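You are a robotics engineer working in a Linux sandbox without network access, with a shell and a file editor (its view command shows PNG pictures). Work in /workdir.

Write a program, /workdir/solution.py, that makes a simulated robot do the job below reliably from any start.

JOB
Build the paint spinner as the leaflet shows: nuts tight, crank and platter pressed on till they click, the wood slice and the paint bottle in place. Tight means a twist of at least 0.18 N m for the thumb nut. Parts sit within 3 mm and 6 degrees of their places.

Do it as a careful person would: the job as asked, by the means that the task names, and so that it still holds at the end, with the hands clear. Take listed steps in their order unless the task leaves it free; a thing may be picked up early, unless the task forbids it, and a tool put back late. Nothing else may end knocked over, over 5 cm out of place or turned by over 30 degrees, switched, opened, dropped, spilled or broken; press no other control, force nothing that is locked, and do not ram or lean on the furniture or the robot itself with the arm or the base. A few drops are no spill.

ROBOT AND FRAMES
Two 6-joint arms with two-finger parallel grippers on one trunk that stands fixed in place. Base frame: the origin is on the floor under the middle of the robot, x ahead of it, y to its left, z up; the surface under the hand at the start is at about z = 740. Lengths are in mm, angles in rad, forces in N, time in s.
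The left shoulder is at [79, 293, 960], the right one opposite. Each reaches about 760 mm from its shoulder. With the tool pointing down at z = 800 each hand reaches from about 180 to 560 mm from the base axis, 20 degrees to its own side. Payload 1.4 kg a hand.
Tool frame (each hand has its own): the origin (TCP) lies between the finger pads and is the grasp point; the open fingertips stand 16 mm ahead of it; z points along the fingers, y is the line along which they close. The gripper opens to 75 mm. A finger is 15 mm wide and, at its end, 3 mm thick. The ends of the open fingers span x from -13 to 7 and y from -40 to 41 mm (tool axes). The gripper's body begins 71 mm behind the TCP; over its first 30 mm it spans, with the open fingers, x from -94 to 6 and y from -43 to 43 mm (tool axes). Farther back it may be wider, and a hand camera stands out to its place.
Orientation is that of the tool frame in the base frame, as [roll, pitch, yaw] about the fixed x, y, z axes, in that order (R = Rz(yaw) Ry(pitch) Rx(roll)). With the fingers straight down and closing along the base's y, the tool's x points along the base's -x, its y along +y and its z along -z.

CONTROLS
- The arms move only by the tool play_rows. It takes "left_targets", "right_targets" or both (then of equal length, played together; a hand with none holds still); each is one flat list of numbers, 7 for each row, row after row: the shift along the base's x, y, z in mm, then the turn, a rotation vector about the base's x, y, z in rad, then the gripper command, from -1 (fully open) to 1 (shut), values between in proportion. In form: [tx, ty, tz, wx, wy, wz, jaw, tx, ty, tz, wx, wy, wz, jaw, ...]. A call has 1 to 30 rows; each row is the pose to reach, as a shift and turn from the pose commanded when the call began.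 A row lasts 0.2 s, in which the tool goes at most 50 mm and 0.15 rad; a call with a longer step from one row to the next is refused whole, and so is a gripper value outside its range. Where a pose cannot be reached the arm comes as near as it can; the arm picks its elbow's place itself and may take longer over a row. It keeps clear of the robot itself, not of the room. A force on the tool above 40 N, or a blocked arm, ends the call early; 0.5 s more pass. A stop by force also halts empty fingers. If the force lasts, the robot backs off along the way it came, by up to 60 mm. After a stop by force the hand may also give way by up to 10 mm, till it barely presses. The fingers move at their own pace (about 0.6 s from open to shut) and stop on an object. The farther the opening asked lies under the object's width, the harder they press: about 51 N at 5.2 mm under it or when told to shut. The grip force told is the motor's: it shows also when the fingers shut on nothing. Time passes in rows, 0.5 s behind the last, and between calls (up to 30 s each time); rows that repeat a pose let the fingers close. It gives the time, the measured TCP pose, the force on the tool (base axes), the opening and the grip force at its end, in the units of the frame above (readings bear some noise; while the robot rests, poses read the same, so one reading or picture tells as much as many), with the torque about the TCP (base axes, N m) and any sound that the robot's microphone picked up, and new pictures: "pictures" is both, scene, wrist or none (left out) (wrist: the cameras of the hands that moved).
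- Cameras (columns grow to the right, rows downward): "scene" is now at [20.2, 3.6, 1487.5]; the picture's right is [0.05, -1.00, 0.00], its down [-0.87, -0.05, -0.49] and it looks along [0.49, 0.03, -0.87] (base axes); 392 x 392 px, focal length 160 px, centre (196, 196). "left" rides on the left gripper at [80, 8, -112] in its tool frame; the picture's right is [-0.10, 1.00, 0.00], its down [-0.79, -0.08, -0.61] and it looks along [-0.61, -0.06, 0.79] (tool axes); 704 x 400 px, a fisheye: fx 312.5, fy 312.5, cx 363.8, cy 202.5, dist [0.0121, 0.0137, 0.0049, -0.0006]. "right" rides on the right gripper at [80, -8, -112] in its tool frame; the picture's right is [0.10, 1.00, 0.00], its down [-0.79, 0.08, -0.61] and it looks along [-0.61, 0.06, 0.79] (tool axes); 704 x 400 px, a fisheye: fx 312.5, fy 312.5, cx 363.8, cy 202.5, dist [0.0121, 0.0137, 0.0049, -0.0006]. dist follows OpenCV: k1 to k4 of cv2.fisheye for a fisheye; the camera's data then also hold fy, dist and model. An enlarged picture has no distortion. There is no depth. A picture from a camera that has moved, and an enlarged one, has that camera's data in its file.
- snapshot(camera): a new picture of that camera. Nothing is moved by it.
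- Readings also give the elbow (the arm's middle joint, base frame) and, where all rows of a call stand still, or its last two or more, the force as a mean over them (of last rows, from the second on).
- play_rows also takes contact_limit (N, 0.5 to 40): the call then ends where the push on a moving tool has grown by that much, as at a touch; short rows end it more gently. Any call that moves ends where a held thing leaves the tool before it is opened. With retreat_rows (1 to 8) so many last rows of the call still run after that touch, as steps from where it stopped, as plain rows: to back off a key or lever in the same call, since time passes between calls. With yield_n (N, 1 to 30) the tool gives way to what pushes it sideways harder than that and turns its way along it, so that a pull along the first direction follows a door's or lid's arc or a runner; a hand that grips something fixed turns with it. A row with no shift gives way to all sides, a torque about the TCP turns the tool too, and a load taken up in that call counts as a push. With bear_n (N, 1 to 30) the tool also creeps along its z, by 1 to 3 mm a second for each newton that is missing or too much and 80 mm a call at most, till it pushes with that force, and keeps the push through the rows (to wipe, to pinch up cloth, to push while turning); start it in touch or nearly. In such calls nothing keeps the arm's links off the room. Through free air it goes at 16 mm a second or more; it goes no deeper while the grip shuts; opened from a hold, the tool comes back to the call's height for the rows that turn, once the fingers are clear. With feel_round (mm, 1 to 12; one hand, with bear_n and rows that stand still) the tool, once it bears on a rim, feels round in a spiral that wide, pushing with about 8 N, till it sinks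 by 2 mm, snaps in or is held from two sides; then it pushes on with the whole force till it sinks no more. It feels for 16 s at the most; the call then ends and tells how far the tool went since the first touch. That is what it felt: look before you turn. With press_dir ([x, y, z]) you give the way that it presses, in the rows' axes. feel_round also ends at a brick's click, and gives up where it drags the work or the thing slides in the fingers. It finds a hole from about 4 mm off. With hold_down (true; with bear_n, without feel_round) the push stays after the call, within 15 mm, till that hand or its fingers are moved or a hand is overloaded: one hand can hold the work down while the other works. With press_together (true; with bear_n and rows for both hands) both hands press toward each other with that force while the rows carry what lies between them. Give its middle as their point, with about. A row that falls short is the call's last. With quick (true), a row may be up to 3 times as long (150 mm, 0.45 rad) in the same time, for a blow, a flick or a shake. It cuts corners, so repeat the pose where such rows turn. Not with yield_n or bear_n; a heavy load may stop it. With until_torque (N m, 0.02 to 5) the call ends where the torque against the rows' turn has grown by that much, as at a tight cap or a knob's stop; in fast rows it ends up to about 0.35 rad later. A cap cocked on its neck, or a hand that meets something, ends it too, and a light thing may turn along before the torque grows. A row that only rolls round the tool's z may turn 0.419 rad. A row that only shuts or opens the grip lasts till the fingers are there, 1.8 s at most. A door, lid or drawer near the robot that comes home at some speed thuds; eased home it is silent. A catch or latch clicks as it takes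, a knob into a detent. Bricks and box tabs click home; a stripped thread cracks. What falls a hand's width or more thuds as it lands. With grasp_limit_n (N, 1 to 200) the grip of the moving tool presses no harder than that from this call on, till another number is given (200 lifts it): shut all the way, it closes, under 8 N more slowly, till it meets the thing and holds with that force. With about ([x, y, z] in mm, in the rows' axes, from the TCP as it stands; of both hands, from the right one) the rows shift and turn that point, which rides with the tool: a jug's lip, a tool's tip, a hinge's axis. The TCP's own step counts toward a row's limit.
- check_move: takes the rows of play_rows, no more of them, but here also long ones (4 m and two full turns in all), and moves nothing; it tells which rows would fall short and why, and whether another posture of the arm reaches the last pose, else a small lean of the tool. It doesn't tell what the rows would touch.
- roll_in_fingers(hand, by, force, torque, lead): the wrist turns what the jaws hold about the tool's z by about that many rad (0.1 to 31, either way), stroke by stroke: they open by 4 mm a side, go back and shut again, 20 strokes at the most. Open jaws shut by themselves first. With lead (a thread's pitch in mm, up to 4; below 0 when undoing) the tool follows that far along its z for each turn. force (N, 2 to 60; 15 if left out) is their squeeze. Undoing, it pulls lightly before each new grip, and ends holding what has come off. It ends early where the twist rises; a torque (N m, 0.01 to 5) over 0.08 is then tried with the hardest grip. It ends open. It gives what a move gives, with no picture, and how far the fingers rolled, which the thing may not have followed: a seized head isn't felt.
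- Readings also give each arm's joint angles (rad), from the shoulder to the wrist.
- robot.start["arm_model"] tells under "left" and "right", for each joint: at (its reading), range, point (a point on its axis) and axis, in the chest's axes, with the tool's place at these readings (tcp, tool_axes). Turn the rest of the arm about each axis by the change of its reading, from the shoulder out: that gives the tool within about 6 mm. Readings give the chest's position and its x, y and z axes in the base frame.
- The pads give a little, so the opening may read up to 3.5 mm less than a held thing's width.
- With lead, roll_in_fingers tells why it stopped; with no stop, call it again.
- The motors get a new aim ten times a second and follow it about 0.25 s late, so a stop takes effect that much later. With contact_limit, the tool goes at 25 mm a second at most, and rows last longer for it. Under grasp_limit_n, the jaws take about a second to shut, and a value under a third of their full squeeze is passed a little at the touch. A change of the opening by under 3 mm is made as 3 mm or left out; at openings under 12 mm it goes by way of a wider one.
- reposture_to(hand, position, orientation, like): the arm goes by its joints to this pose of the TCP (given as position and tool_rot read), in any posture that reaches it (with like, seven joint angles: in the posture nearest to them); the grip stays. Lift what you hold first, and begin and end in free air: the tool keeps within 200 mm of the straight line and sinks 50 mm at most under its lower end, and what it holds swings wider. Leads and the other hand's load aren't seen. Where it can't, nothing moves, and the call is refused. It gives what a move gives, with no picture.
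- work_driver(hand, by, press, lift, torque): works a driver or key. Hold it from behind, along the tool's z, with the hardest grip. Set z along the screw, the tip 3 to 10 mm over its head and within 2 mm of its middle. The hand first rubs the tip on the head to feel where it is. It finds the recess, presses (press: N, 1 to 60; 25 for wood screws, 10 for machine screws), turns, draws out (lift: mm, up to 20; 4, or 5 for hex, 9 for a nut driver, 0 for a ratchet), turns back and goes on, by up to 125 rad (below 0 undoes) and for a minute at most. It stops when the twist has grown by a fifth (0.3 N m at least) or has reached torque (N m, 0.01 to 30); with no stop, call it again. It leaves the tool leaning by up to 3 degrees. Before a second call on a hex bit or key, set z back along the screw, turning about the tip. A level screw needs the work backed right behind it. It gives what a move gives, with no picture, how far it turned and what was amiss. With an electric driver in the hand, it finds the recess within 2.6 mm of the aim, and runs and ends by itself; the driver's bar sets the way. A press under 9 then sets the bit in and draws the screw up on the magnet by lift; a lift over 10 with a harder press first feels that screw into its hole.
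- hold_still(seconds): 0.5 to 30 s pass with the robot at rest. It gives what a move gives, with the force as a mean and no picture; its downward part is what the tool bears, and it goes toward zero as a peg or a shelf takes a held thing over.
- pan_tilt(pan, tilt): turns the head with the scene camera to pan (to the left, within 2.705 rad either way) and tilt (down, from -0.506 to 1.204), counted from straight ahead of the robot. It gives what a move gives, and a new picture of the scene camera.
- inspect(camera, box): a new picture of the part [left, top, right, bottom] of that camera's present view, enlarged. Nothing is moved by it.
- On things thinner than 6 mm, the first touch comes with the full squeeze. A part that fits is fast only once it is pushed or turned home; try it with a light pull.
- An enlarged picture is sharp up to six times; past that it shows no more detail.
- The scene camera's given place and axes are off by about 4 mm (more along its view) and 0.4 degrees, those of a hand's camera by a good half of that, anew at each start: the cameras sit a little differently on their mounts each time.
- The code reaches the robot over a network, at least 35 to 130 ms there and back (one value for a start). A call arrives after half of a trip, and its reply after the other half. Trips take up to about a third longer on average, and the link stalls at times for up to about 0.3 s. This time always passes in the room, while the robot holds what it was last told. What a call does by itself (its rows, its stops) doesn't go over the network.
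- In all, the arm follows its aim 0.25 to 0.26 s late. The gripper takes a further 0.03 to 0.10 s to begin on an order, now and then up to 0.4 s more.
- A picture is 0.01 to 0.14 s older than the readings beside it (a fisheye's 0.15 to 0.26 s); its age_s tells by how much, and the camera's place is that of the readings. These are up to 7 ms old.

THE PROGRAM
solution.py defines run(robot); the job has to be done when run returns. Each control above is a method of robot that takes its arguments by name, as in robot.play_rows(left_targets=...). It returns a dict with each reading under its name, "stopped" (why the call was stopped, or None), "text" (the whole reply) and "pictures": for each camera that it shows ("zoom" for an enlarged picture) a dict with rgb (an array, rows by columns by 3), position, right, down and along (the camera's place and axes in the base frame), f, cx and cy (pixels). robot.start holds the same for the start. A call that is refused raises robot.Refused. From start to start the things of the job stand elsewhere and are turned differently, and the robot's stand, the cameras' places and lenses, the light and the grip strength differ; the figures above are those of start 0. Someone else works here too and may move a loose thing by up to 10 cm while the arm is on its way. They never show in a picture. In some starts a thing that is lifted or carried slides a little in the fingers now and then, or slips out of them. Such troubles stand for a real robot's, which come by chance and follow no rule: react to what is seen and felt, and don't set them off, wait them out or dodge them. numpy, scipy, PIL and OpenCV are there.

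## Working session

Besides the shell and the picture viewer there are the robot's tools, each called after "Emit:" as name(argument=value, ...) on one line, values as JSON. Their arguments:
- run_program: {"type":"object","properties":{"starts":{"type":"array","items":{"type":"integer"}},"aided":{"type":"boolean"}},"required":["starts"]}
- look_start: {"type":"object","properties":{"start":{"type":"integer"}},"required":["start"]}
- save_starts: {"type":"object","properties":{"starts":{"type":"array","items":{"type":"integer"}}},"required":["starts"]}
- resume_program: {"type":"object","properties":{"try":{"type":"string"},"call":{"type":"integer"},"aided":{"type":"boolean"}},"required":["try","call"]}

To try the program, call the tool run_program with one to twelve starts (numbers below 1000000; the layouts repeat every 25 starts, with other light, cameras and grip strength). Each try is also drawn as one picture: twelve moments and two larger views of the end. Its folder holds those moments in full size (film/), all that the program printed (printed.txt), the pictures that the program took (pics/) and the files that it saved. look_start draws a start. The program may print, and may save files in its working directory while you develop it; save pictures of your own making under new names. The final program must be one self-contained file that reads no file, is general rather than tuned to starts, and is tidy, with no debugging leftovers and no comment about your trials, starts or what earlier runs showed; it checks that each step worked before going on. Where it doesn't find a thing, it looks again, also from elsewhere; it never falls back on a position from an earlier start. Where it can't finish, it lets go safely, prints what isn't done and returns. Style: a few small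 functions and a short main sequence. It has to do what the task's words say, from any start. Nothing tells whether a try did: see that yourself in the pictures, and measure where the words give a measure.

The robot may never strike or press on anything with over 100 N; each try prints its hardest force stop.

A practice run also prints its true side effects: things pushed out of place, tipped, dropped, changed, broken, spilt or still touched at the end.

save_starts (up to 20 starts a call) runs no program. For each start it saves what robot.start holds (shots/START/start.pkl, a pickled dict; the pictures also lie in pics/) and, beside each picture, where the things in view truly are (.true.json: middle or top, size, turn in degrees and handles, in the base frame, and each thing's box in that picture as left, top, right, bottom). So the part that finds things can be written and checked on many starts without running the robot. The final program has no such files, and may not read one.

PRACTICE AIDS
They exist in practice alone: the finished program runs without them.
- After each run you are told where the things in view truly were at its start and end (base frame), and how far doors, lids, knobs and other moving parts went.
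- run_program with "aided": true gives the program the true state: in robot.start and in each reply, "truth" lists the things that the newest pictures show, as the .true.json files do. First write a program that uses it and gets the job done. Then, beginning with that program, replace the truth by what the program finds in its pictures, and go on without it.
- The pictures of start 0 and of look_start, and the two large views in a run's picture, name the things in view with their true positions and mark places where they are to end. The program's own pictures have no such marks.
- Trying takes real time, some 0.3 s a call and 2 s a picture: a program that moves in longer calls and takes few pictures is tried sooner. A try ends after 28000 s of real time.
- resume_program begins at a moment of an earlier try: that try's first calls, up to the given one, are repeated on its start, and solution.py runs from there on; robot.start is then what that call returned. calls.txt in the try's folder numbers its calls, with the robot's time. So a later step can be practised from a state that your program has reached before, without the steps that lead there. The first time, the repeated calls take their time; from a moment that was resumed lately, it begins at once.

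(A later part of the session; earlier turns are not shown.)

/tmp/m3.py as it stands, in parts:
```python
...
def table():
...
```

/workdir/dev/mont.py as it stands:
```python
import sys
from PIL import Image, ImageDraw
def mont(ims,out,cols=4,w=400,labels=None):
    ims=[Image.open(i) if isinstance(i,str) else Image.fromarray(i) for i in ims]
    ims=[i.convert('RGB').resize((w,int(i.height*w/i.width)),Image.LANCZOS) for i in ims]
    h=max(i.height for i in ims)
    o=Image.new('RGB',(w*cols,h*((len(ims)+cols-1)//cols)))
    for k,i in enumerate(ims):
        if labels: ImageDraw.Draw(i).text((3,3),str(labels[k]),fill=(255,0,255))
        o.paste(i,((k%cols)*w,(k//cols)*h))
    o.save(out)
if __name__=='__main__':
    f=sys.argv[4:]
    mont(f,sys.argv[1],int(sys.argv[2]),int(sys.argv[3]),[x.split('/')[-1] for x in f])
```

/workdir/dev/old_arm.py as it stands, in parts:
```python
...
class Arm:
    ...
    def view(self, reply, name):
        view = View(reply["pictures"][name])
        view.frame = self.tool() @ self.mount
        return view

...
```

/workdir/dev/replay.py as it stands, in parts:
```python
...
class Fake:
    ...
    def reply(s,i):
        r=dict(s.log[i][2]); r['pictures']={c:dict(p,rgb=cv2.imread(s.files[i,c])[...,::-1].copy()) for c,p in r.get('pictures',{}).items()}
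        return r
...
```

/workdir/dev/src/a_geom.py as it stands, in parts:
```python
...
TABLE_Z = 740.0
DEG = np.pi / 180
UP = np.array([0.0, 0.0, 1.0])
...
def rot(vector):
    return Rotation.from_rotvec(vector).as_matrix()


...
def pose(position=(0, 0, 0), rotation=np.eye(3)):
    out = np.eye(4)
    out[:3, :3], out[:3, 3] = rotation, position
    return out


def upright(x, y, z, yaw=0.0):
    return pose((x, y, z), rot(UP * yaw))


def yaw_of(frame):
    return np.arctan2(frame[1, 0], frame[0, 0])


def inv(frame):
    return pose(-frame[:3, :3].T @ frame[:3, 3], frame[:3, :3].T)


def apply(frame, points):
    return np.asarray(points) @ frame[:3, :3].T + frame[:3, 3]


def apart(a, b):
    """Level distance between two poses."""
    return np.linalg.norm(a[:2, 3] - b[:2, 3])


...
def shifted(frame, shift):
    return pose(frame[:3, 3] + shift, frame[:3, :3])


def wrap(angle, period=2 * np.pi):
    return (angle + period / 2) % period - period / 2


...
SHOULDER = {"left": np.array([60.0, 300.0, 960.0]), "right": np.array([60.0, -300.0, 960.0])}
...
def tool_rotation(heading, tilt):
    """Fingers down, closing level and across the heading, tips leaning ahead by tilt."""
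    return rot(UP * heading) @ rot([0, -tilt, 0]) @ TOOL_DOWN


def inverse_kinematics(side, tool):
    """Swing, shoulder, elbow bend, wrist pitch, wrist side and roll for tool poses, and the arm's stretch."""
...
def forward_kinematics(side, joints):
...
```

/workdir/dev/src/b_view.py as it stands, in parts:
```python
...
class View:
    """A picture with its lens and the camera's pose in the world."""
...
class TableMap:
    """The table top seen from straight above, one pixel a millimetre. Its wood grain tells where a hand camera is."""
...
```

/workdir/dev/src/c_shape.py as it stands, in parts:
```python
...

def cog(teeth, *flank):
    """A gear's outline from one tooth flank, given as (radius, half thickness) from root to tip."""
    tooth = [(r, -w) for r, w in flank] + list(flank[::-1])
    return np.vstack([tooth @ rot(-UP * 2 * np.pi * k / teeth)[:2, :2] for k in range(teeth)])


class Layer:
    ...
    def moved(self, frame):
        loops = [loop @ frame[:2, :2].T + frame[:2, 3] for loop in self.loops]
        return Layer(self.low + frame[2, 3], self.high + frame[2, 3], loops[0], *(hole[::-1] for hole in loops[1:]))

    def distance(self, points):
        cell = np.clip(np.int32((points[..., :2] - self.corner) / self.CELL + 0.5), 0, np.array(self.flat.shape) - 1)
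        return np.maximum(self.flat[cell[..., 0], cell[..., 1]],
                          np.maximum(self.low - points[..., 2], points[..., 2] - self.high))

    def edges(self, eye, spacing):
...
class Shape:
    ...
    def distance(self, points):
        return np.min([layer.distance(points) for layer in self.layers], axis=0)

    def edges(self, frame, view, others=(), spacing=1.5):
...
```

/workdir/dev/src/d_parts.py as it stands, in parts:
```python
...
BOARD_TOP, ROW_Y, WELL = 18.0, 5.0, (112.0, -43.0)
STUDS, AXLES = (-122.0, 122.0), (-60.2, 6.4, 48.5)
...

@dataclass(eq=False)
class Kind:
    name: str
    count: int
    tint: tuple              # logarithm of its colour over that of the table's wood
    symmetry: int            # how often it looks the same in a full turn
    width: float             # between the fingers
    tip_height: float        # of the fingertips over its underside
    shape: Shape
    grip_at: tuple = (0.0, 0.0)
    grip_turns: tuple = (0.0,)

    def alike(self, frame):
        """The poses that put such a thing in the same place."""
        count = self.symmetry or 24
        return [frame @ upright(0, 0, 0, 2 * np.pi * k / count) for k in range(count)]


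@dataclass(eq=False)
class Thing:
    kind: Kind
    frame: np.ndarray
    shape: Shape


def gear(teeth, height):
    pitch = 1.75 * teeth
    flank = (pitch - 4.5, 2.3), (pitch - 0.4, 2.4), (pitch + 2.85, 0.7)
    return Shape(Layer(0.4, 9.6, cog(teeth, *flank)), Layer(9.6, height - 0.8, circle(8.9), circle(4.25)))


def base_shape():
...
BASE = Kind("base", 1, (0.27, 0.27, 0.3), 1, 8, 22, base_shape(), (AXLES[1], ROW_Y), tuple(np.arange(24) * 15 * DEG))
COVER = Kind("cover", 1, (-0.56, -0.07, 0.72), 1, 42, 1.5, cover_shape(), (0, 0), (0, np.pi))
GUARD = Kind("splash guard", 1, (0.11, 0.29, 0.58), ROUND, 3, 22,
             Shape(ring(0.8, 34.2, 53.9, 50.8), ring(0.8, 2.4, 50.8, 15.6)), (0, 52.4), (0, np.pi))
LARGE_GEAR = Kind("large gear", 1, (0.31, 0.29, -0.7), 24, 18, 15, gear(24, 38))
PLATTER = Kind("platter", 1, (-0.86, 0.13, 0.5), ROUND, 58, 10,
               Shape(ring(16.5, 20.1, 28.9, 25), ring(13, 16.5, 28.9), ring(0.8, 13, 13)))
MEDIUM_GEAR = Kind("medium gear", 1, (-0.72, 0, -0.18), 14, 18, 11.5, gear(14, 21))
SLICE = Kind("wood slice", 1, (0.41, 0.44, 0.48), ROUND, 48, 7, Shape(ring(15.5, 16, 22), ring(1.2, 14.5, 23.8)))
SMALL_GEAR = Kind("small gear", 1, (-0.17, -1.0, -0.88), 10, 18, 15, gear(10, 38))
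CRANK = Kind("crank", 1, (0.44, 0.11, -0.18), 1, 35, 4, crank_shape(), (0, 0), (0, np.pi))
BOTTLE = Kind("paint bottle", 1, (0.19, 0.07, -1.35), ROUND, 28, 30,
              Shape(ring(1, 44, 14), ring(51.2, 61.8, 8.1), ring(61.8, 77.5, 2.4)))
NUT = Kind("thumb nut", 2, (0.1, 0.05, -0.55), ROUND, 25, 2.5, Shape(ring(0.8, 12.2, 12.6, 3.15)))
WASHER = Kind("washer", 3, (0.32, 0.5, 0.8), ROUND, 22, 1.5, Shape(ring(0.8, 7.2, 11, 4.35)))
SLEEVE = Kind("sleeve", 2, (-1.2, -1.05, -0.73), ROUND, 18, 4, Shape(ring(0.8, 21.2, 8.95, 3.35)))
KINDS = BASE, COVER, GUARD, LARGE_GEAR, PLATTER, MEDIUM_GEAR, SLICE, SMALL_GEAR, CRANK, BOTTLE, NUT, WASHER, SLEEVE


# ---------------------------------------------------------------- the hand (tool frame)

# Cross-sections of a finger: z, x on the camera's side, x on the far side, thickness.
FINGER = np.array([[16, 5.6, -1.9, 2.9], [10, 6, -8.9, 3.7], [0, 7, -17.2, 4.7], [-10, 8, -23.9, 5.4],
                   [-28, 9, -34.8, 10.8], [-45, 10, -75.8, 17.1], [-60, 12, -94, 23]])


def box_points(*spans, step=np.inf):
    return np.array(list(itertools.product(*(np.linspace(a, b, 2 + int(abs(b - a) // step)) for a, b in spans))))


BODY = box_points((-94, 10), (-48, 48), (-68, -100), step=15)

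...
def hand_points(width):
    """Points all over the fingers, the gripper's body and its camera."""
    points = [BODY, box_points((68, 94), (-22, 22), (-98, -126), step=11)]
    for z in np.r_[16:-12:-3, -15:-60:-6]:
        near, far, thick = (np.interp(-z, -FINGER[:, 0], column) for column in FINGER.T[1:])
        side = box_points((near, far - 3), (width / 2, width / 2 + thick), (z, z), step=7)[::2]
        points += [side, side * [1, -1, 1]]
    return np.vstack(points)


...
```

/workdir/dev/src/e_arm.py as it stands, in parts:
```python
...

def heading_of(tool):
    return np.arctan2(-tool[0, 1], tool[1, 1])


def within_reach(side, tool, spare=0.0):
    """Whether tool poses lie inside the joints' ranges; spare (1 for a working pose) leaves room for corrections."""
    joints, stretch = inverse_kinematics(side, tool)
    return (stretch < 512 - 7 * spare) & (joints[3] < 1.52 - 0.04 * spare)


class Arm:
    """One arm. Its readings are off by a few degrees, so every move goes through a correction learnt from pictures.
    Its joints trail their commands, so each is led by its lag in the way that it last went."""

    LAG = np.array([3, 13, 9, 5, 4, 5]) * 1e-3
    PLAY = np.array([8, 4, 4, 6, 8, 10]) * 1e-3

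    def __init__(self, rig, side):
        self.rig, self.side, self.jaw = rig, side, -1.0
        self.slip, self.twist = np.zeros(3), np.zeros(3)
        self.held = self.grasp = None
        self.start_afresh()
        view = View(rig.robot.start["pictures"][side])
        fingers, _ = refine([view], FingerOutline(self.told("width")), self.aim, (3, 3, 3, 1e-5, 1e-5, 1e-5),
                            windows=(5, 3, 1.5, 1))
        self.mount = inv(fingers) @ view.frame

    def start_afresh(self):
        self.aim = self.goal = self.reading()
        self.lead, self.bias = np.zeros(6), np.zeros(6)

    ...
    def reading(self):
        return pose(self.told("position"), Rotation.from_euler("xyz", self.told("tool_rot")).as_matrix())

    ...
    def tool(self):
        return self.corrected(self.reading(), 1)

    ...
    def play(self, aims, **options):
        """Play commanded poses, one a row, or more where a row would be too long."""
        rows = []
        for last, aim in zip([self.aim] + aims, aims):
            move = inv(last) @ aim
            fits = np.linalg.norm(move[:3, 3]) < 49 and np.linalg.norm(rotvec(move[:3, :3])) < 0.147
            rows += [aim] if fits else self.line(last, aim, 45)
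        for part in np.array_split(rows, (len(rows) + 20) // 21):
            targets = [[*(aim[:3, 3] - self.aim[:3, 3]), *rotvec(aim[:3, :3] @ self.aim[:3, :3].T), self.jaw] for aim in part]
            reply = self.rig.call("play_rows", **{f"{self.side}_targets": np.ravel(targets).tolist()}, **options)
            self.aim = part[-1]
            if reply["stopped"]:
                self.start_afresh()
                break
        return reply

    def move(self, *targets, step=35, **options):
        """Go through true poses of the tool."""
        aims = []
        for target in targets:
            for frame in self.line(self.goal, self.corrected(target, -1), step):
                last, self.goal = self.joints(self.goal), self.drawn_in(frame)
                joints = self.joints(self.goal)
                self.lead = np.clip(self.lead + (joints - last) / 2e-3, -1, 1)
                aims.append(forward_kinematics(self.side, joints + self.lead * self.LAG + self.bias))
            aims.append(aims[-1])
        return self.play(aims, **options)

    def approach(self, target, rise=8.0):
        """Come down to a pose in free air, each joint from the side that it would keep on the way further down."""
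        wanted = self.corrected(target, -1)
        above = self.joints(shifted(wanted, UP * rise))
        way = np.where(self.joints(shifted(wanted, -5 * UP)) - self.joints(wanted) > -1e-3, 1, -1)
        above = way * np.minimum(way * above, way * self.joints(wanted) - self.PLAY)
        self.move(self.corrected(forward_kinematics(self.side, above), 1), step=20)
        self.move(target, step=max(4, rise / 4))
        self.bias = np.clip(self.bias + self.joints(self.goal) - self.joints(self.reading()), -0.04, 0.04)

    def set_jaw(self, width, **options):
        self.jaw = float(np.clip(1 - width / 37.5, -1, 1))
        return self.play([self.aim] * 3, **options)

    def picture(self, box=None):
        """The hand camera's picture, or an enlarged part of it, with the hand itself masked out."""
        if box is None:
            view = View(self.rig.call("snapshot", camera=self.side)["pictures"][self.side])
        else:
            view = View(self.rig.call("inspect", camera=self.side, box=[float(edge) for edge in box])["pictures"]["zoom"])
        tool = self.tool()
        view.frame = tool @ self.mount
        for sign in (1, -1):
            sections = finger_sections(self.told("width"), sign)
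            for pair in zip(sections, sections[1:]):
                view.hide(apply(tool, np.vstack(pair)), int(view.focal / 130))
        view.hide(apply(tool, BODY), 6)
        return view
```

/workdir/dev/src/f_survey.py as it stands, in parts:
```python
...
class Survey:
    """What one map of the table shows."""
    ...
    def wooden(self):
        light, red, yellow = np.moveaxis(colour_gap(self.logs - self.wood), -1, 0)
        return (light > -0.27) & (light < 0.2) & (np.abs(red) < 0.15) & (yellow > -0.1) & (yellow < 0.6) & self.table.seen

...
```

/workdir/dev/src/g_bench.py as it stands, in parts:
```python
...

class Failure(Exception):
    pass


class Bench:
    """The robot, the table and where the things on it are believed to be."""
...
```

View /tmp/o.png

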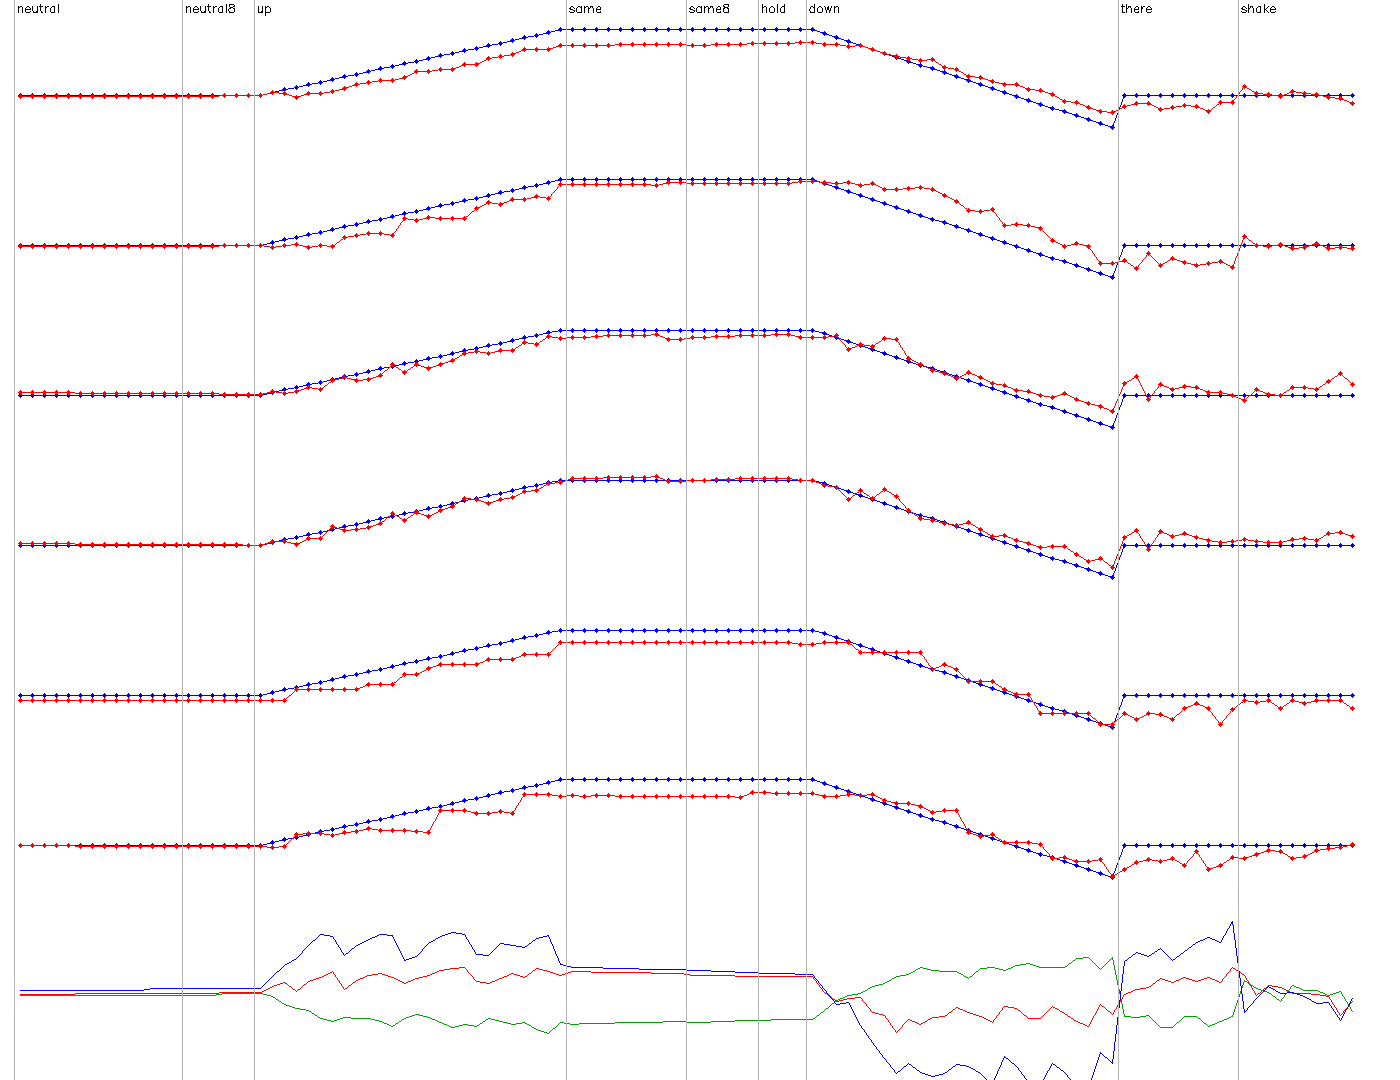

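```bash
cd /workdir; cat > dev/an7.py <<'E'
exec(open('dev/lib.py').read())
np.set_printoptions(formatter={'float':lambda x:'%6.1f'%x})
log,N=pickle.load(open(sys.argv[1]+'/log.pkl','rb'))
L=log[-len(N):]
j0=np.array(L[0][2]['left_joint angles'])
for i in list(range(19,46))+list(range(92,112)):
    n=N[i]; j=np.array(L[i][2]['left_joint angles'])
    print(n[0],'cmd',(n[1]-N[0][1])[:4]*1e3,'ik',(n[2]-N[0][2])*1e3,'joints',(j-j0)[[0,1,3,4,5,6]]*1e3)
E
python3 dev/an7.py runs/011_start5
```

```text
neutral8 cmd [   0.0    0.0    0.0    0.0] ik [   0.3    0.6   -1.8    1.3    0.0   -0.3] joints [   0.0    0.0    0.0    0.0    0.0    0.0]
up cmd [   0.0    0.0    0.0    0.0] ik [   0.3    0.6   -1.8    1.3    0.0   -0.3] joints [   0.0    0.0    0.0    0.0    0.0    0.0]
up cmd [   1.0    2.0    2.0   -2.0] ik [   1.4   -0.7    0.5   -1.8   -0.0   -0.4] joints [  -2.0    0.0    0.0   -1.0    0.0    0.0]
up cmd [   2.0    4.0    4.0   -4.0] ik [   1.1    0.6   -1.1   -1.5   -0.0   -0.1] joints [  -2.0    0.0    0.0   -3.0    0.0    0.0]
up cmd [   3.0    6.0    6.0   -6.0] ik [  -0.3    1.5    0.8    0.8    4.0    4.3] joints [   0.0    1.0    0.0    0.0    3.0    6.0]
up cmd [   4.0    8.0    8.0   -8.0] ik [   1.1   -0.4    3.5   -4.1    3.9    4.9] joints [  -2.0    1.0    2.0   -3.0    3.0    6.0]
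up cmd [   5.0   10.0   10.0  -10.0] ik [   1.0    0.8    2.1   -3.9    3.9    5.0] joints [  -2.0    1.0    4.0   -5.0    3.0    6.0]
up cmd [   6.0   12.0   12.0  -12.0] ik [   1.8    0.1    9.0  -13.0    3.9    4.2] joints [  -4.0    1.0    7.0  -12.0    3.0    6.0]
up cmd [   7.0   14.0   14.0  -14.0] ik [   3.0    7.2   11.3  -10.5    4.0    5.0] joints [  -4.0    8.0    9.0   -8.0    3.0    6.0]
up cmd [   8.0   16.0   16.0  -16.0] ik [   4.6    8.8    8.9  -10.8    4.0    5.4] joints [  -6.0    8.0   11.0  -12.0    3.0    6.0]
up cmd [   9.0   18.0   18.0  -18.0] ik [   5.5    9.9    9.8  -12.7    5.9    6.5] joints [  -7.0    8.0   14.0  -15.0    5.0    6.0]
up cmd [  10.0   20.0   20.0  -20.0] ik [   6.2   10.0   12.9  -15.9    6.0    5.8] joints [  -7.0    8.0   16.0  -19.0    5.0    6.0]
up cmd [  11.0   22.0   22.0  -22.0] ik [   6.1    8.6   21.3  -22.9    6.0    5.9] joints [  -7.0    8.0   23.0  -24.0    5.0    6.0]
up cmd [  12.0   24.0   24.0  -24.0] ik [   7.2   21.4   15.3  -17.8   10.0    5.8] joints [  -7.0   21.0   18.0  -19.0   10.0    7.0]
up cmd [  13.0   26.0   26.0  -26.0] ik [   9.6   20.2   21.0  -24.2   10.0    5.4] joints [  -9.0   21.0   21.0  -24.0   10.0    6.0]
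up cmd [  14.0   28.0   28.0  -28.0] ik [   9.7   22.0   18.0  -21.0   12.0    5.3] joints [ -11.0   22.0   19.0  -22.0   12.0    7.0]
up cmd [  15.0   30.0   30.0  -30.0] ik [  10.3   21.4   21.1  -25.5   13.8   13.7] joints [ -11.0   22.0   19.0  -24.0   14.0   14.0]
up cmd [  16.0   32.0   32.0  -32.0] ik [  10.4   21.5   24.3  -28.7   13.8   13.6] joints [ -11.0   22.0   25.0  -29.0   14.0   14.0]
up cmd [  17.0   34.0   34.0  -34.0] ik [  12.4   21.7   30.1  -34.7   13.8   13.6] joints [ -13.0   22.0   32.0  -35.0   14.0   14.0]
up cmd [  18.0   36.0   36.0  -36.0] ik [  12.5   29.6   31.4  -33.9   13.8   12.5] joints [ -14.0   29.0   32.0  -33.0   14.0   14.0]
up cmd [  19.0   38.0   38.0  -38.0] ik [  14.7   34.2   29.6  -30.7   15.7   12.3] joints [ -16.0   35.0   30.0  -31.0   15.0   14.0]
up cmd [  20.0   40.0   40.0  -40.0] ik [  15.6   32.6   32.4  -33.9   15.7   13.4] joints [ -16.0   35.0   30.0  -33.0   15.0   14.0]
up cmd [  21.0   42.0   42.0  -42.0] ik [  16.3   36.3   31.7  -35.9   15.7   12.7] joints [ -16.0   36.0   32.0  -36.0   15.0   14.0]
up cmd [  22.0   44.0   44.0  -44.0] ik [  18.1   36.5   38.0  -40.2   17.4   19.9] joints [ -20.0   36.0   38.0  -40.0   15.0   19.0]
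up cmd [  23.0   46.0   46.0  -46.0] ik [  18.1   38.2   36.3  -41.2   17.4   19.9] joints [ -20.0   36.0   38.0  -43.0   15.0   19.0]
up cmd [  24.0   48.0   48.0  -48.0] ik [  18.3   36.7   42.8  -46.2   17.4   19.7] joints [ -20.0   36.0   44.0  -49.0   15.0   19.0]
up cmd [  25.0   50.0   50.0  -50.0] ik [  19.8   47.9   41.5  -47.1   22.3   19.2] joints [ -21.0   47.0   44.0  -49.0   20.0   19.0]
there cmd [   0.0    0.0    0.0    0.0] ik [  -3.9  -11.0    6.6   -4.5   -5.2   -9.1] joints [   3.0  -11.0    7.0   -5.0   -6.0   -8.0]
there cmd [   0.0    0.0    0.0    0.0] ik [  -2.8  -16.5   11.8  -10.2   -7.3   -6.2] joints [   1.0  -14.0    9.0   -8.0   -7.0   -5.0]
there cmd [   0.0    0.0    0.0    0.0] ik [  -2.7   -5.3   -5.4    4.7   -5.2   -5.3] joints [   1.0   -4.0   -5.0    6.0   -6.0   -5.0]
there cmd [   0.0    0.0    0.0    0.0] ik [  -5.0  -14.5    6.1   -9.5   -5.4   -6.0] joints [   5.0  -14.0    7.0  -10.0   -6.0   -5.0]
there cmd [   0.0    0.0    0.0    0.0] ik [  -4.3   -9.3    2.3   -5.9   -7.3   -4.7] joints [   3.0   -7.0    2.0   -5.0   -7.0   -5.0]
there cmd [   0.0    0.0    0.0    0.0] ik [  -3.5  -12.6    4.2   -7.5   -3.4   -7.5] joints [   3.0  -13.0    5.0   -8.0   -4.0   -7.0]
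there cmd [   0.0    0.0    0.0    0.0] ik [  -3.8  -14.4    3.8   -4.5   -1.3   -2.2] joints [   3.0  -14.0    4.0   -5.0   -2.0   -1.0]
there cmd [   0.0    0.0    0.0    0.0] ik [  -5.8  -13.1   -0.6   -2.2   -3.4   -9.2] joints [   5.0  -14.0    0.0   -3.0   -4.0   -8.0]
there cmd [   0.0    0.0    0.0    0.0] ik [  -2.4  -11.8   -0.4   -0.6   -9.3   -7.6] joints [   1.0  -11.0   -2.0    0.0   -9.0   -7.0]
there cmd [   0.0    0.0    0.0    0.0] ik [  -2.4  -16.1   -2.5   -1.4   -3.4   -4.6] joints [   1.0  -14.0   -3.0   -1.0   -4.0   -3.0]
shake cmd [   0.0    0.0    0.0    0.0] ik [   4.0    8.1   -6.1   -3.1    0.0   -5.0] joints [  -6.0    8.0   -7.0   -3.0    0.0   -5.0]
shake cmd [   0.0    0.0    0.0    0.0] ik [   1.4    1.0    1.7   -1.7   -1.0   -3.4] joints [  -2.0    1.0    2.0   -1.0   -2.0   -3.0]
shake cmd [   0.0    0.0    0.0    0.0] ik [   0.8   -0.1   -2.0   -0.9   -0.0   -1.8] joints [  -2.0    1.0   -5.0    2.0    0.0   -1.0]
shake cmd [   0.0    0.0    0.0    0.0] ik [   0.1    1.8   -2.5   -1.3   -3.2   -2.1] joints [   0.0    3.0   -3.0   -1.0   -4.0   -3.0]
shake cmd [   0.0    0.0    0.0    0.0] ik [   1.8   -1.6    3.5   -2.9    0.0   -4.8] joints [  -2.0    0.0    4.0   -1.0    0.0   -3.0]
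shake cmd [   0.0    0.0    0.0    0.0] ik [   1.2   -0.6    3.3   -3.7   -1.2   -4.2] joints [  -2.0    0.0    4.0   -1.0   -2.0   -3.0]
shake cmd [   0.0    0.0    0.0    0.0] ik [   0.9    2.1    1.7   -2.8    0.0   -1.9] joints [   0.0    3.0    0.0   -1.0    0.0    0.0]
shake cmd [   0.0    0.0    0.0    0.0] ik [  -0.2   -1.8    7.8   -8.0   -0.0   -0.8] joints [   0.0   -2.0    9.0   -8.0    0.0    0.0]
shake cmd [   0.0    0.0    0.0    0.0] ik [  -0.6   -0.4   14.0   -8.6    0.0   -0.4] joints [   0.0    0.0   16.0  -10.0    0.0    0.0]
shake cmd [   0.0    0.0    0.0    0.0] ik [  -2.7   -1.6    5.9   -5.3   -3.2    0.7] joints [   1.0   -2.0    7.0   -7.0   -4.0    2.0]
```

```bash
cd /workdir; python3 - <<'E'
s=open('dev/src/e_arm.py').read()
s=s.replace('''    PLAY = np.array([8, 4, 4, 6, 8, 10]) * 1e-3
''','')
s=s.replace("self.lead, self.bias = np.zeros(6), np.zeros(6)","self.lead, self.sag = np.zeros(6), np.zeros(3)")
s=s.replace("aims.append(forward_kinematics(self.side, joints + self.lead * self.LAG + self.bias))","aims.append(shifted(forward_kinematics(self.side, joints + self.lead * self.LAG), self.sag))")
a=s.index("    def approach("); b=s.index("    def set_jaw(")
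s=s[:a]+'''    def settle(self, target, level=1.2, height=2.0):
        """Go to a pose in free air, again and again till the hand is that near it."""
        for _ in range(6):
            self.move(target, step=8)
            miss = self.goal[:3, 3] - self.reading()[:3, 3]
            note("  settle", miss, self.sag)  # dbg
            if np.linalg.norm(miss[:2]) < level and abs(miss[2]) < height:
                break
            self.sag, self.goal = self.sag + 0.5 * np.clip(miss, -12, 12), self.reading()

'''+s[b:]
s=s.replace('''    def set_jaw(self, width, **options):
        self.jaw = float(np.clip(1 - width / 37.5, -1, 1))
''','''    def set_jaw(self, width, **options):
        self.opening = width
''')
s=s.replace("self.rig, self.side, self.jaw = rig, side, -1.0","self.rig, self.side, self.opening = rig, side, 75.0")
s=s.replace('''        for part in np.array_split(rows, (len(rows) + 20) // 21):
''','''        jaw = float(np.clip(1 - self.opening / 37.5, -1, 1))
        for part in np.array_split(rows, (len(rows) + 20) // 21):
''').replace("self.jaw] for aim in part]","jaw] for aim in part]")
s=s.replace('''                self.start_afresh()
                break
''','''                self.start_afresh()
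                raise Failure(reply["stopped"])
''')
s=s.replace('''def heading_of(tool):''','''class Failure(Exception):
    """A step did not go as planned."""


def heading_of(tool):''')
s=s.replace('''        tool = self.tool()
        view.frame = tool @ self.mount
''','''        tool = self.tool()
        view.frame = tool @ self.mount
        view.call = len(LOGGED.log) - 1  # dbg
''')
open('dev/src/e_arm.py','w').write(s)

s=open('dev/src/c_shape.py').read()
s=s.replace('''    def distance(self, points):
        cell = np.clip(np.int32((points[..., :2] - self.corner) / self.CELL + 0.5), 0, np.array(self.flat.shape) - 1)
        return np.maximum(self.flat[cell[..., 0], cell[..., 1]],
                          np.maximum(self.low - points[..., 2], points[..., 2] - self.high))
''','''    def gap(self, points):
        """Distance from the layer or what lies under it."""
        cell = np.clip(np.int32((points[..., :2] - self.corner) / self.CELL + 0.5), 0, np.array(self.flat.shape) - 1)
        return np.maximum(self.flat[cell[..., 0], cell[..., 1]], points[..., 2] - self.high)
''')
s=s.replace('''        return np.min([layer.distance(points) for layer in self.layers], axis=0)
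''','''        return np.min([np.maximum(layer.gap(points), layer.low - points[..., 2]) for layer in self.layers], axis=0)

    def footprint(self):
        """Level points that fill the shape's outline."""
        points = box_points(*zip(self.hull.min(axis=0)[:2], self.hull.max(axis=0)[:2]), (0, 0), step=12)[::2]
        inside = np.min([layer.gap(points) for layer in self.layers], axis=0) < 0.5
        return np.vstack([points[inside], max(self.layers, key=lambda layer: layer.flat.size).hull[::6] * [1, 1, 0]])
''')
s=s.replace('''def cog(''','''def box_points(*spans, step=np.inf):
    return np.array(list(itertools.product(*(np.linspace(a, b, 2 + int(abs(b - a) // step)) for a, b in spans))))


def cog(''')
open('dev/src/c_shape.py','w').write(s)

s=open('dev/src/d_parts.py').read()
s=s.replace('''def box_points(*spans, step=np.inf):
    return np.array(list(itertools.product(*(np.linspace(a, b, 2 + int(abs(b - a) // step)) for a, b in spans))))


''','').replace("[-60, 12, -94, 23]])\n\n\nBODY","[-60, 12, -94, 23]])\nBODY")
s=s.replace('''        return [frame @ upright(0, 0, 0, 2 * np.pi * k / count) for k in range(count)]
''','''        return frame[..., None, :, :] @ [upright(0, 0, 0, 2 * np.pi * k / count) for k in range(count)]
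''')
s=s.replace('''"""Points all over the fingers, the gripper's body and its camera."""
    points = [BODY, box_points((68, 94), (-22, 22), (-98, -126), step=11)]''','''"""Points all over the fingers, the gripper's body, its camera and the camera's line of sight."""
    points = [BODY, box_points((68, 94), (-22, 22), (-98, -126), step=11), np.linspace((28, 0, -35), (80, 0, -112), 10)]''')
s=s.replace('''

# ---------------------------------------------------------------- the hand''','''

@dataclass(eq=False)
class Seat:
    """A part's place on the base, and the height over it at which the part first meets its pin or rim."""
    kind: Kind
    x: float
    y: float
    z: float
    entry: float
    yaw: float = 0.0

    def frame(self):
        return upright(self.x, self.y, self.z, self.yaw)


def leaflet_steps():
    large, medium, small = AXLES
    return [*(Seat(WASHER, x, ROW_Y, 18, 27.6) for x in AXLES),
            *(Seat(kind, x, ROW_Y, 26, 19.6) for kind, x in zip(GEARS, AXLES)),
            *(Seat(SLEEVE, x, ROW_Y, 18, 43) for x in STUDS),
            Seat(COVER, 0, ROW_Y, 40, 24),
            *(Seat(NUT, x, ROW_Y, 48, 13) for x in STUDS),
            Seat(CRANK, large, ROW_Y, 52, 12),
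            Seat(GUARD, small, ROW_Y, 48, 4),
            Seat(PLATTER, small, ROW_Y, 52, 12),
            Seat(SLICE, small, ROW_Y, 68.5, 4.5),
            Seat(BOTTLE, *WELL, 3, 15)]


# ---------------------------------------------------------------- the hand''')
s=s.replace("KINDS = BASE,","GEARS = LARGE_GEAR, MEDIUM_GEAR, SMALL_GEAR\nKINDS = BASE,")
s=s.replace('ROUND, 25, 2.5,','ROUND, 25, 4,')
open('dev/src/d_parts.py','w').write(s)
E
cat > dev/src/g_plan.py <<'E'


# ---------------------------------------------------------------- planning who grips what, and how

SIDES = tuple(SHOULDER)
TILTS = np.array([0, 10, 20, 30, 39, 47]) * DEG
FINGER_ROOM = 7.0
RELAY_COST = 4.0


@dataclass
class Carry:
    """One arm takes a thing, with the tool at grip in the thing's frame, from one pose to another."""
    cost: float
    side: str
    grip: np.ndarray
    start: np.ndarray
    end: np.ndarray
    to_seat: bool = False


def grips_of(kind):
    """Poses of the tool in the thing's frame, and their tilts."""
    grips = []
    for turn, tilt in itertools.product(kind.grip_turns, TILTS):
        rotation = tool_rotation(turn, tilt)
        lowest = [*kind.grip_at, kind.tip_height] - rot(UP * turn)[:, 0] * (6 - 7.7 * tilt)
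        grips.append(pose(lowest - rotation @ [FINGER[0, 1], 0, FINGER[0, 0]], rotation))
    return np.array(grips), np.tile(TILTS, len(kind.grip_turns))


def reach_costs(tools, rise, roll_limit=1.9):
    """For each arm, the cost of working at these tool poses and up to rise above them."""
    low = tools.reshape(-1, 4, 4)
    high = pose(UP * rise) @ low
    costs = []
    for side in SIDES:
        joints, stretch = inverse_kinematics(side, low)
        fine = within_reach(side, low, 1) & within_reach(side, high, 1) & (np.abs(joints[5]) < roll_limit)
        fine &= (joints[2] < 2.55) & (np.abs(joints[4]) < 1.0) & (joints[3] > -1.3)
        costs.append(np.where(fine, 0.25 * joints[5] ** 2 + (np.maximum(stretch - 480, 0) / 25) ** 2, np.inf))
    return np.reshape(costs, (2, *tools.shape[:-2]))


def clearances(tools, width, things):
    """How near the hand comes to any of the things at each tool pose; the fingertips may skim a surface."""
    points = hand_points(width) @ tools[:, :3, :3].transpose(0, 2, 1) + tools[:, None, :3, 3]
    points[..., 2] = np.maximum(points[..., 2], points[..., 2].min(axis=1, keepdims=True) + 6)
    gaps = np.full(points.shape[:2], 15.0)
    for thing in things:
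        if np.linalg.norm(tools[0, :2, 3] - thing.frame[:2, 3]) < thing.shape.radius + 280:
            local = apply(inv(thing.frame), points)
            near = (np.hypot(local[..., 0], local[..., 1]) < thing.shape.radius + 15) & (local[..., 2] < thing.shape.height + 15)
            gaps[near] = np.min([gaps[near]] + [layer.gap(local[near]) for layer in thing.shape.layers], axis=0)
    return gaps.min(axis=1)


class Holds:
    """The cost of each arm's each grip on a thing at one pose, and the turn of the thing that goes with it."""

    def __init__(self, kind, frame, obstacles, seat=None):
        (self.grips, tilts), frames = grips_of(kind), kind.alike(frame)
        tools = frames @ self.grips[:, None]
        threaded = seat is not None and kind is NUT
        costs = reach_costs(tools, seat.entry + 15 if seat else 30, 0.7 if threaded else 1.9)
        costs += (tilts[:, None] / (0.01 if threaded else 0.25 if seat else 0.7)) ** 2
        usable = costs.min(axis=0) < 50
        gaps = np.zeros(usable.shape)
        if usable.any():
            gaps[usable] = clearances(tools[usable], kind.width + 2 * FINGER_ROOM, obstacles)
        costs += np.where(gaps > 2, 6 / np.maximum(gaps, 2), np.inf)
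        self.costs, self.frames = costs.min(axis=2), frames[costs.argmin(axis=2)]

    def carry_to(self, other):
        costs = self.costs + other.costs
        side, grip = best = np.unravel_index(costs.argmin(), costs.shape)
        return Carry(costs[best], SIDES[side], self.grips[grip], self.frames[best], other.frames[best])


def room_at(table, top, obstacles, shape, frames):
    """How far a shape at each of these poses stays from the obstacles and the table's edge."""
    free = np.uint8(top)
    for thing in obstacles:
        cv2.fillConvexPoly(free, cv2.convexHull(np.int32(table.cell(apply(thing.frame, thing.shape.hull))[:, ::-1])), 0)
    cells = table.cell(shape.footprint() @ frames[:, :3, :3].transpose(0, 2, 1) + frames[:, None, :3, 3])
    return cv2.distanceTransform(free, cv2.DIST_L2, 5)[cells[..., 0], cells[..., 1]].min(axis=1)


def table_poses(xs, ys, yaws):
    turns = np.array([upright(0, 0, 0, yaw) for yaw in yaws])
    return (np.array([upright(x, y, TABLE_Z) for x in xs for y in ys])[:, None] @ turns).reshape(-1, 4, 4)


def plan_relay(bench, thing, here, seated, keep_out=()):
    """Carry a thing to a free spot from where it goes on to its seat most easily."""
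    kind, others = thing.kind, bench.others(thing)
    yaws = yaw_of(thing.frame) + np.arange(24 if kind.symmetry == 1 else 1) * 15 * DEG
    spots = table_poses(np.arange(200, 640, 20), np.arange(-540, 541, 30), yaws)
    room = room_at(bench.table, bench.top, others + list(keep_out), thing.shape, spots)
    spots, room = spots[room > 14], room[room > 14]
    extra = 25 / room + np.linalg.norm(spots[:, :2, 3] - thing.frame[:2, 3], axis=1) / 500
    grips, tilts = grips_of(kind)
    rough = reach_costs(kind.alike(spots)[:, None, ::3] @ grips[:, None], 30).min(axis=3) + (tilts / 0.7) ** 2
    first, second = ((rough + holds.costs[:, None]).min(axis=(0, 2)) for holds in (here, seated))
    carries = []
    for k in np.argsort(first + np.minimum(second, 3 * RELAY_COST) + extra)[:12]:
        there = Holds(kind, spots[k], others + list(keep_out))
        carries.append(here.carry_to(there))
        carries[-1].cost += min(there.carry_to(seated).cost, 3 * RELAY_COST) + extra[k] + RELAY_COST
    return min(carries, key=lambda carry: carry.cost, default=Carry(np.inf, *[None] * 4))


def plan_carry(bench, thing, seat):
    """Straight to the seat where that is easy, else by way of the table."""
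    here = Holds(thing.kind, thing.frame, bench.things)
    seated = Holds(thing.kind, bench.base.frame @ seat.frame(), bench.others(thing), seat)
    direct = here.carry_to(seated)
    direct.to_seat = True
    if direct.cost < seated.costs.min() + RELAY_COST + 3:
        return direct
    return min(direct, plan_relay(bench, thing, here, seated), key=lambda carry: carry.cost)


def sweep(start, end):
    """Poses on the way between two poses on the table."""
    turn = wrap(yaw_of(end) - yaw_of(start))
    return [upright(*(start[:3, 3] + part * (end[:3, 3] - start[:3, 3])), yaw_of(start) + part * turn)
            for part in np.linspace(0, 1, 6)]


def board_gaps(frames, thing):
    points = apply(thing.frame, thing.shape.footprint())
    return np.array([BASE.shape.layers[0].gap(apply(inv(frame), points)).min() for frame in frames])


def in_the_way(bench, site):
    """The things that the base would come too near on its way to a site."""
    frames, found = sweep(bench.base.frame, site), []
    for thing in bench.others(bench.base):
        if min(apart(frame, thing.frame) for frame in frames) < BASE.shape.radius + thing.shape.radius + 20:
            gaps = board_gaps(frames, thing)
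            if gaps[1:].min() < min(19, gaps[0] - 1):
                found.append(thing)
    return found


def strain(sites):
    """How hard the pins of a base at these poses are to reach."""
    total = 0
    for x in STUDS + AXLES:
        pins = (sites @ [x, ROW_Y, 0, 1])[:, :2]
        reach = np.min([np.linalg.norm(pins - shoulder[:2], axis=1) for shoulder in SHOULDER.values()], axis=0)
        total += (np.maximum(reach - 450, 0) / 8 if x in STUDS else np.maximum(reach - 480, 0) / 35) ** 2
    return total


def plan_site(bench):
    """Where the base is best built on: where it stands, or near by once some things are out of the way."""
    base = bench.base.frame
    sites = table_poses(base[0, 3] + np.arange(-240, 1, 10), base[1, 3] + np.arange(-160, 161, 20),
                        yaw_of(base) + np.arange(-9, 10) * 10 * DEG)
    sites = sites[(room_at(bench.table, bench.top, [], BASE.shape, sites) > 10) & (strain(sites) < 6)]
    corners = BASE.shape.layers[0].hull[:4]
    best = strain(base[None])[0], base
    costs = [RELAY_COST + np.linalg.norm(apply(site, corners) - apply(base, corners), axis=1).max() / 80 for site in sites]
    for cost, k in sorted(zip(costs + strain(sites), range(len(sites))))[:400]:
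        if cost < best[0]:
            cost += sum(RELAY_COST / 2 if thing.kind else np.inf for thing in in_the_way(bench, sites[k]))
            best = min(best, (cost, sites[k]), key=lambda entry: entry[0])
    return best[1]
E
git init -q . 2>/dev/null; echo -e "runs\nshots\nstart0\npics\n__pycache__" > .gitignore; mv dev/src/g_bench.py dev/src/h_bench.py
cat > dev/t_plan.py <<'E'
exec(open('dev/lib.py').read())
import json
NAMES={'spinner base':'base','thick washer':'washer','spacer sleeve':'sleeve','gear cover':'cover','bare wood slice':'wood slice','paint dropper bottle':'paint bottle'}
class FB:
    def others(s,t): return [x for x in s.things if x is not t]
def load(n):
    T=[]
    for f in glob.glob(f'shots/{n}/pics/*.true.json'):
        for t in json.load(open(f))['things']:
            if not any(t['centre']==u['centre'] for u in T): T.append(t)
    B=FB(); B.things=[]
    for t in T:
        k=[k for k in KINDS if k.name==NAMES.get(t['name'],t['name'])][0]
        B.things.append(Thing(k,upright(*t['centre'][:2],TABLE_Z,t['yaw']*DEG)@pose((-11*(k is CRANK),0,0)),k.shape))
    B.base=[t for t in B.things if t.kind is BASE][0]
    st=pickle.load(open(f'shots/{n}/start.pkl','rb')); B.table=TableMap([View(st['pictures']['scene'])])
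    S=Survey(B.table); w=S.wooden()[:,300:1200].mean(axis=1); edge=np.flatnonzero(w>0.3)[0]
    edge=min(edge,min(apply(t.frame,t.shape.hull)[:,0].min() for t in B.things)-110)
    B.top=np.zeros(B.table.SHAPE,bool); B.top[int(edge):650,200:1320]=True; B.edge=edge+100
    return B
def show(B,im,col):
    for t in B.things:
        for l in t.shape.layers: cv2.polylines(im,[np.int32(B.table.cell(apply(t.frame,l.hull[:len(l.hull)//2]))[:,::-1])],True,col,2)
def tilt(c): return round(np.arccos(-c.grip[2,2])/DEG)
if __name__=='__main__':
  ims=[]
  for n in map(int,sys.argv[1:]):
    t0=time.time(); B=load(n); out=[f'{n} edge {B.edge:.0f}:']; im=np.dstack([B.top*60]*3).astype(np.uint8); show(B,im,(255,255,255))
    steps=leaflet_steps(); site=plan_site(B)
    if site is not B.base.frame:
        ko=[Thing(None,f,BASE.shape) for f in sweep(B.base.frame,site)]
        for t in in_the_way(B,site):
            seat=[s for s in steps if s.kind is t.kind][0]
            c=plan_relay(B,t,Holds(t.kind,t.frame,B.things),Holds(t.kind,site@seat.frame(),[],seat),ko)
            out.append(f'aside {t.kind.name.split()[-1]} {c.side and c.side[0]}{c.side and tilt(c)}({c.cost:.0f})')
            if c.side: t.frame=c.end
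        c=Holds(BASE,B.base.frame,B.things).carry_to(Holds(BASE,site,B.others(B.base)))
        out.append(f'base {site[:2,3]-B.base.frame[:2,3]} {wrap(yaw_of(site)-yaw_of(B.base.frame))/DEG:.0f} {c.side[0]}{tilt(c)}({c.cost:.0f})'); B.base.frame=site
        show(B,im,(0,255,0))
    for s in steps:
        w=''
        for k in range(3):
            c=[(plan_carry(B,t,s),t) for t in B.things if t.kind is s.kind]
            if not c: w='?'; break
            c,t=min(c,key=lambda e:e[0].cost)
            w+=f'{c.side and c.side[0]}{c.side and tilt(c)}'+(f'({c.cost:.0f})' if c.cost>12 else '')
            if c.to_seat or not np.isfinite(c.cost): B.things.remove(t); break
            t.frame=c.end; w+='>'; cv2.polylines(im,[cv2.convexHull(np.int32(B.table.cell(apply(t.frame,t.shape.hull))[:,::-1]))],True,(255,0,0),2)
        B.base.shape=Shape(*B.base.shape.layers,*(l.moved(s.frame()) for l in s.kind.shape.layers))
        out.append(s.kind.name.split()[-1][:3]+':'+w)
    print(*out,f'[{time.time()-t0:.0f}s]',flush=True); ims.append(im[::-1,::-1][150:,150:-150])
  mont(ims,f'/tmp/o{sys.argv[1]}.png',3,600,sys.argv[1:])
E
echo 'def note(*a): pass
class LOGGED: log=[0]' >> dev/lib.py; python3 dev/t_plan.py 0 1 3 4 2>&1 | tail -20
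```

```text
0 edge 226: base [-50.   0.] 20 l20(2) was:r0 was:l30 was:l39>l0 gea:l0 gea:l0 gea:l0 sle:r0 sle:l0 cov:r10>l0 nut:r0 nut:r0>l0 cra:r10 gua:r0 pla:? sli:r30 bot:r0>l10 [9s]
1 edge 230: base [  0. -40.] 0 l20(2) was:l0 was:l0 was:l20 gea:l10 gea:l0 gea:r0 sle:l0 sle:l30 cov:l0>r20 nut:r0>l0 nut:r0 cra:r30 gua:r10 pla:? sli:r0 bot:r30 [9s]
3 edge 329: aside cover l10(10) base [-180.   20.] 0 r39(3) was:l0 was:l10 was:l47>r0 gea:l39 gea:l0 gea:l20 sle:l0 sle:l39>r0 cov:l10 nut:r20>l0 nut:r30>r0 cra:r0>r20 gua:r30 pla:? sli:r0 bot:r30 [11s]
4 edge 273: aside cover l0(8) base [-50.   0.] 0 r20(2) was:l0 was:l0 was:l20 gea:l20 gea:r47>r10 gea:l20 sle:l0 sle:l30 cov:l10 nut:r0>l0 nut:r0 cra:r0>l0 gua:r0 pla:? sli:r30 bot:r30 [12s]
```

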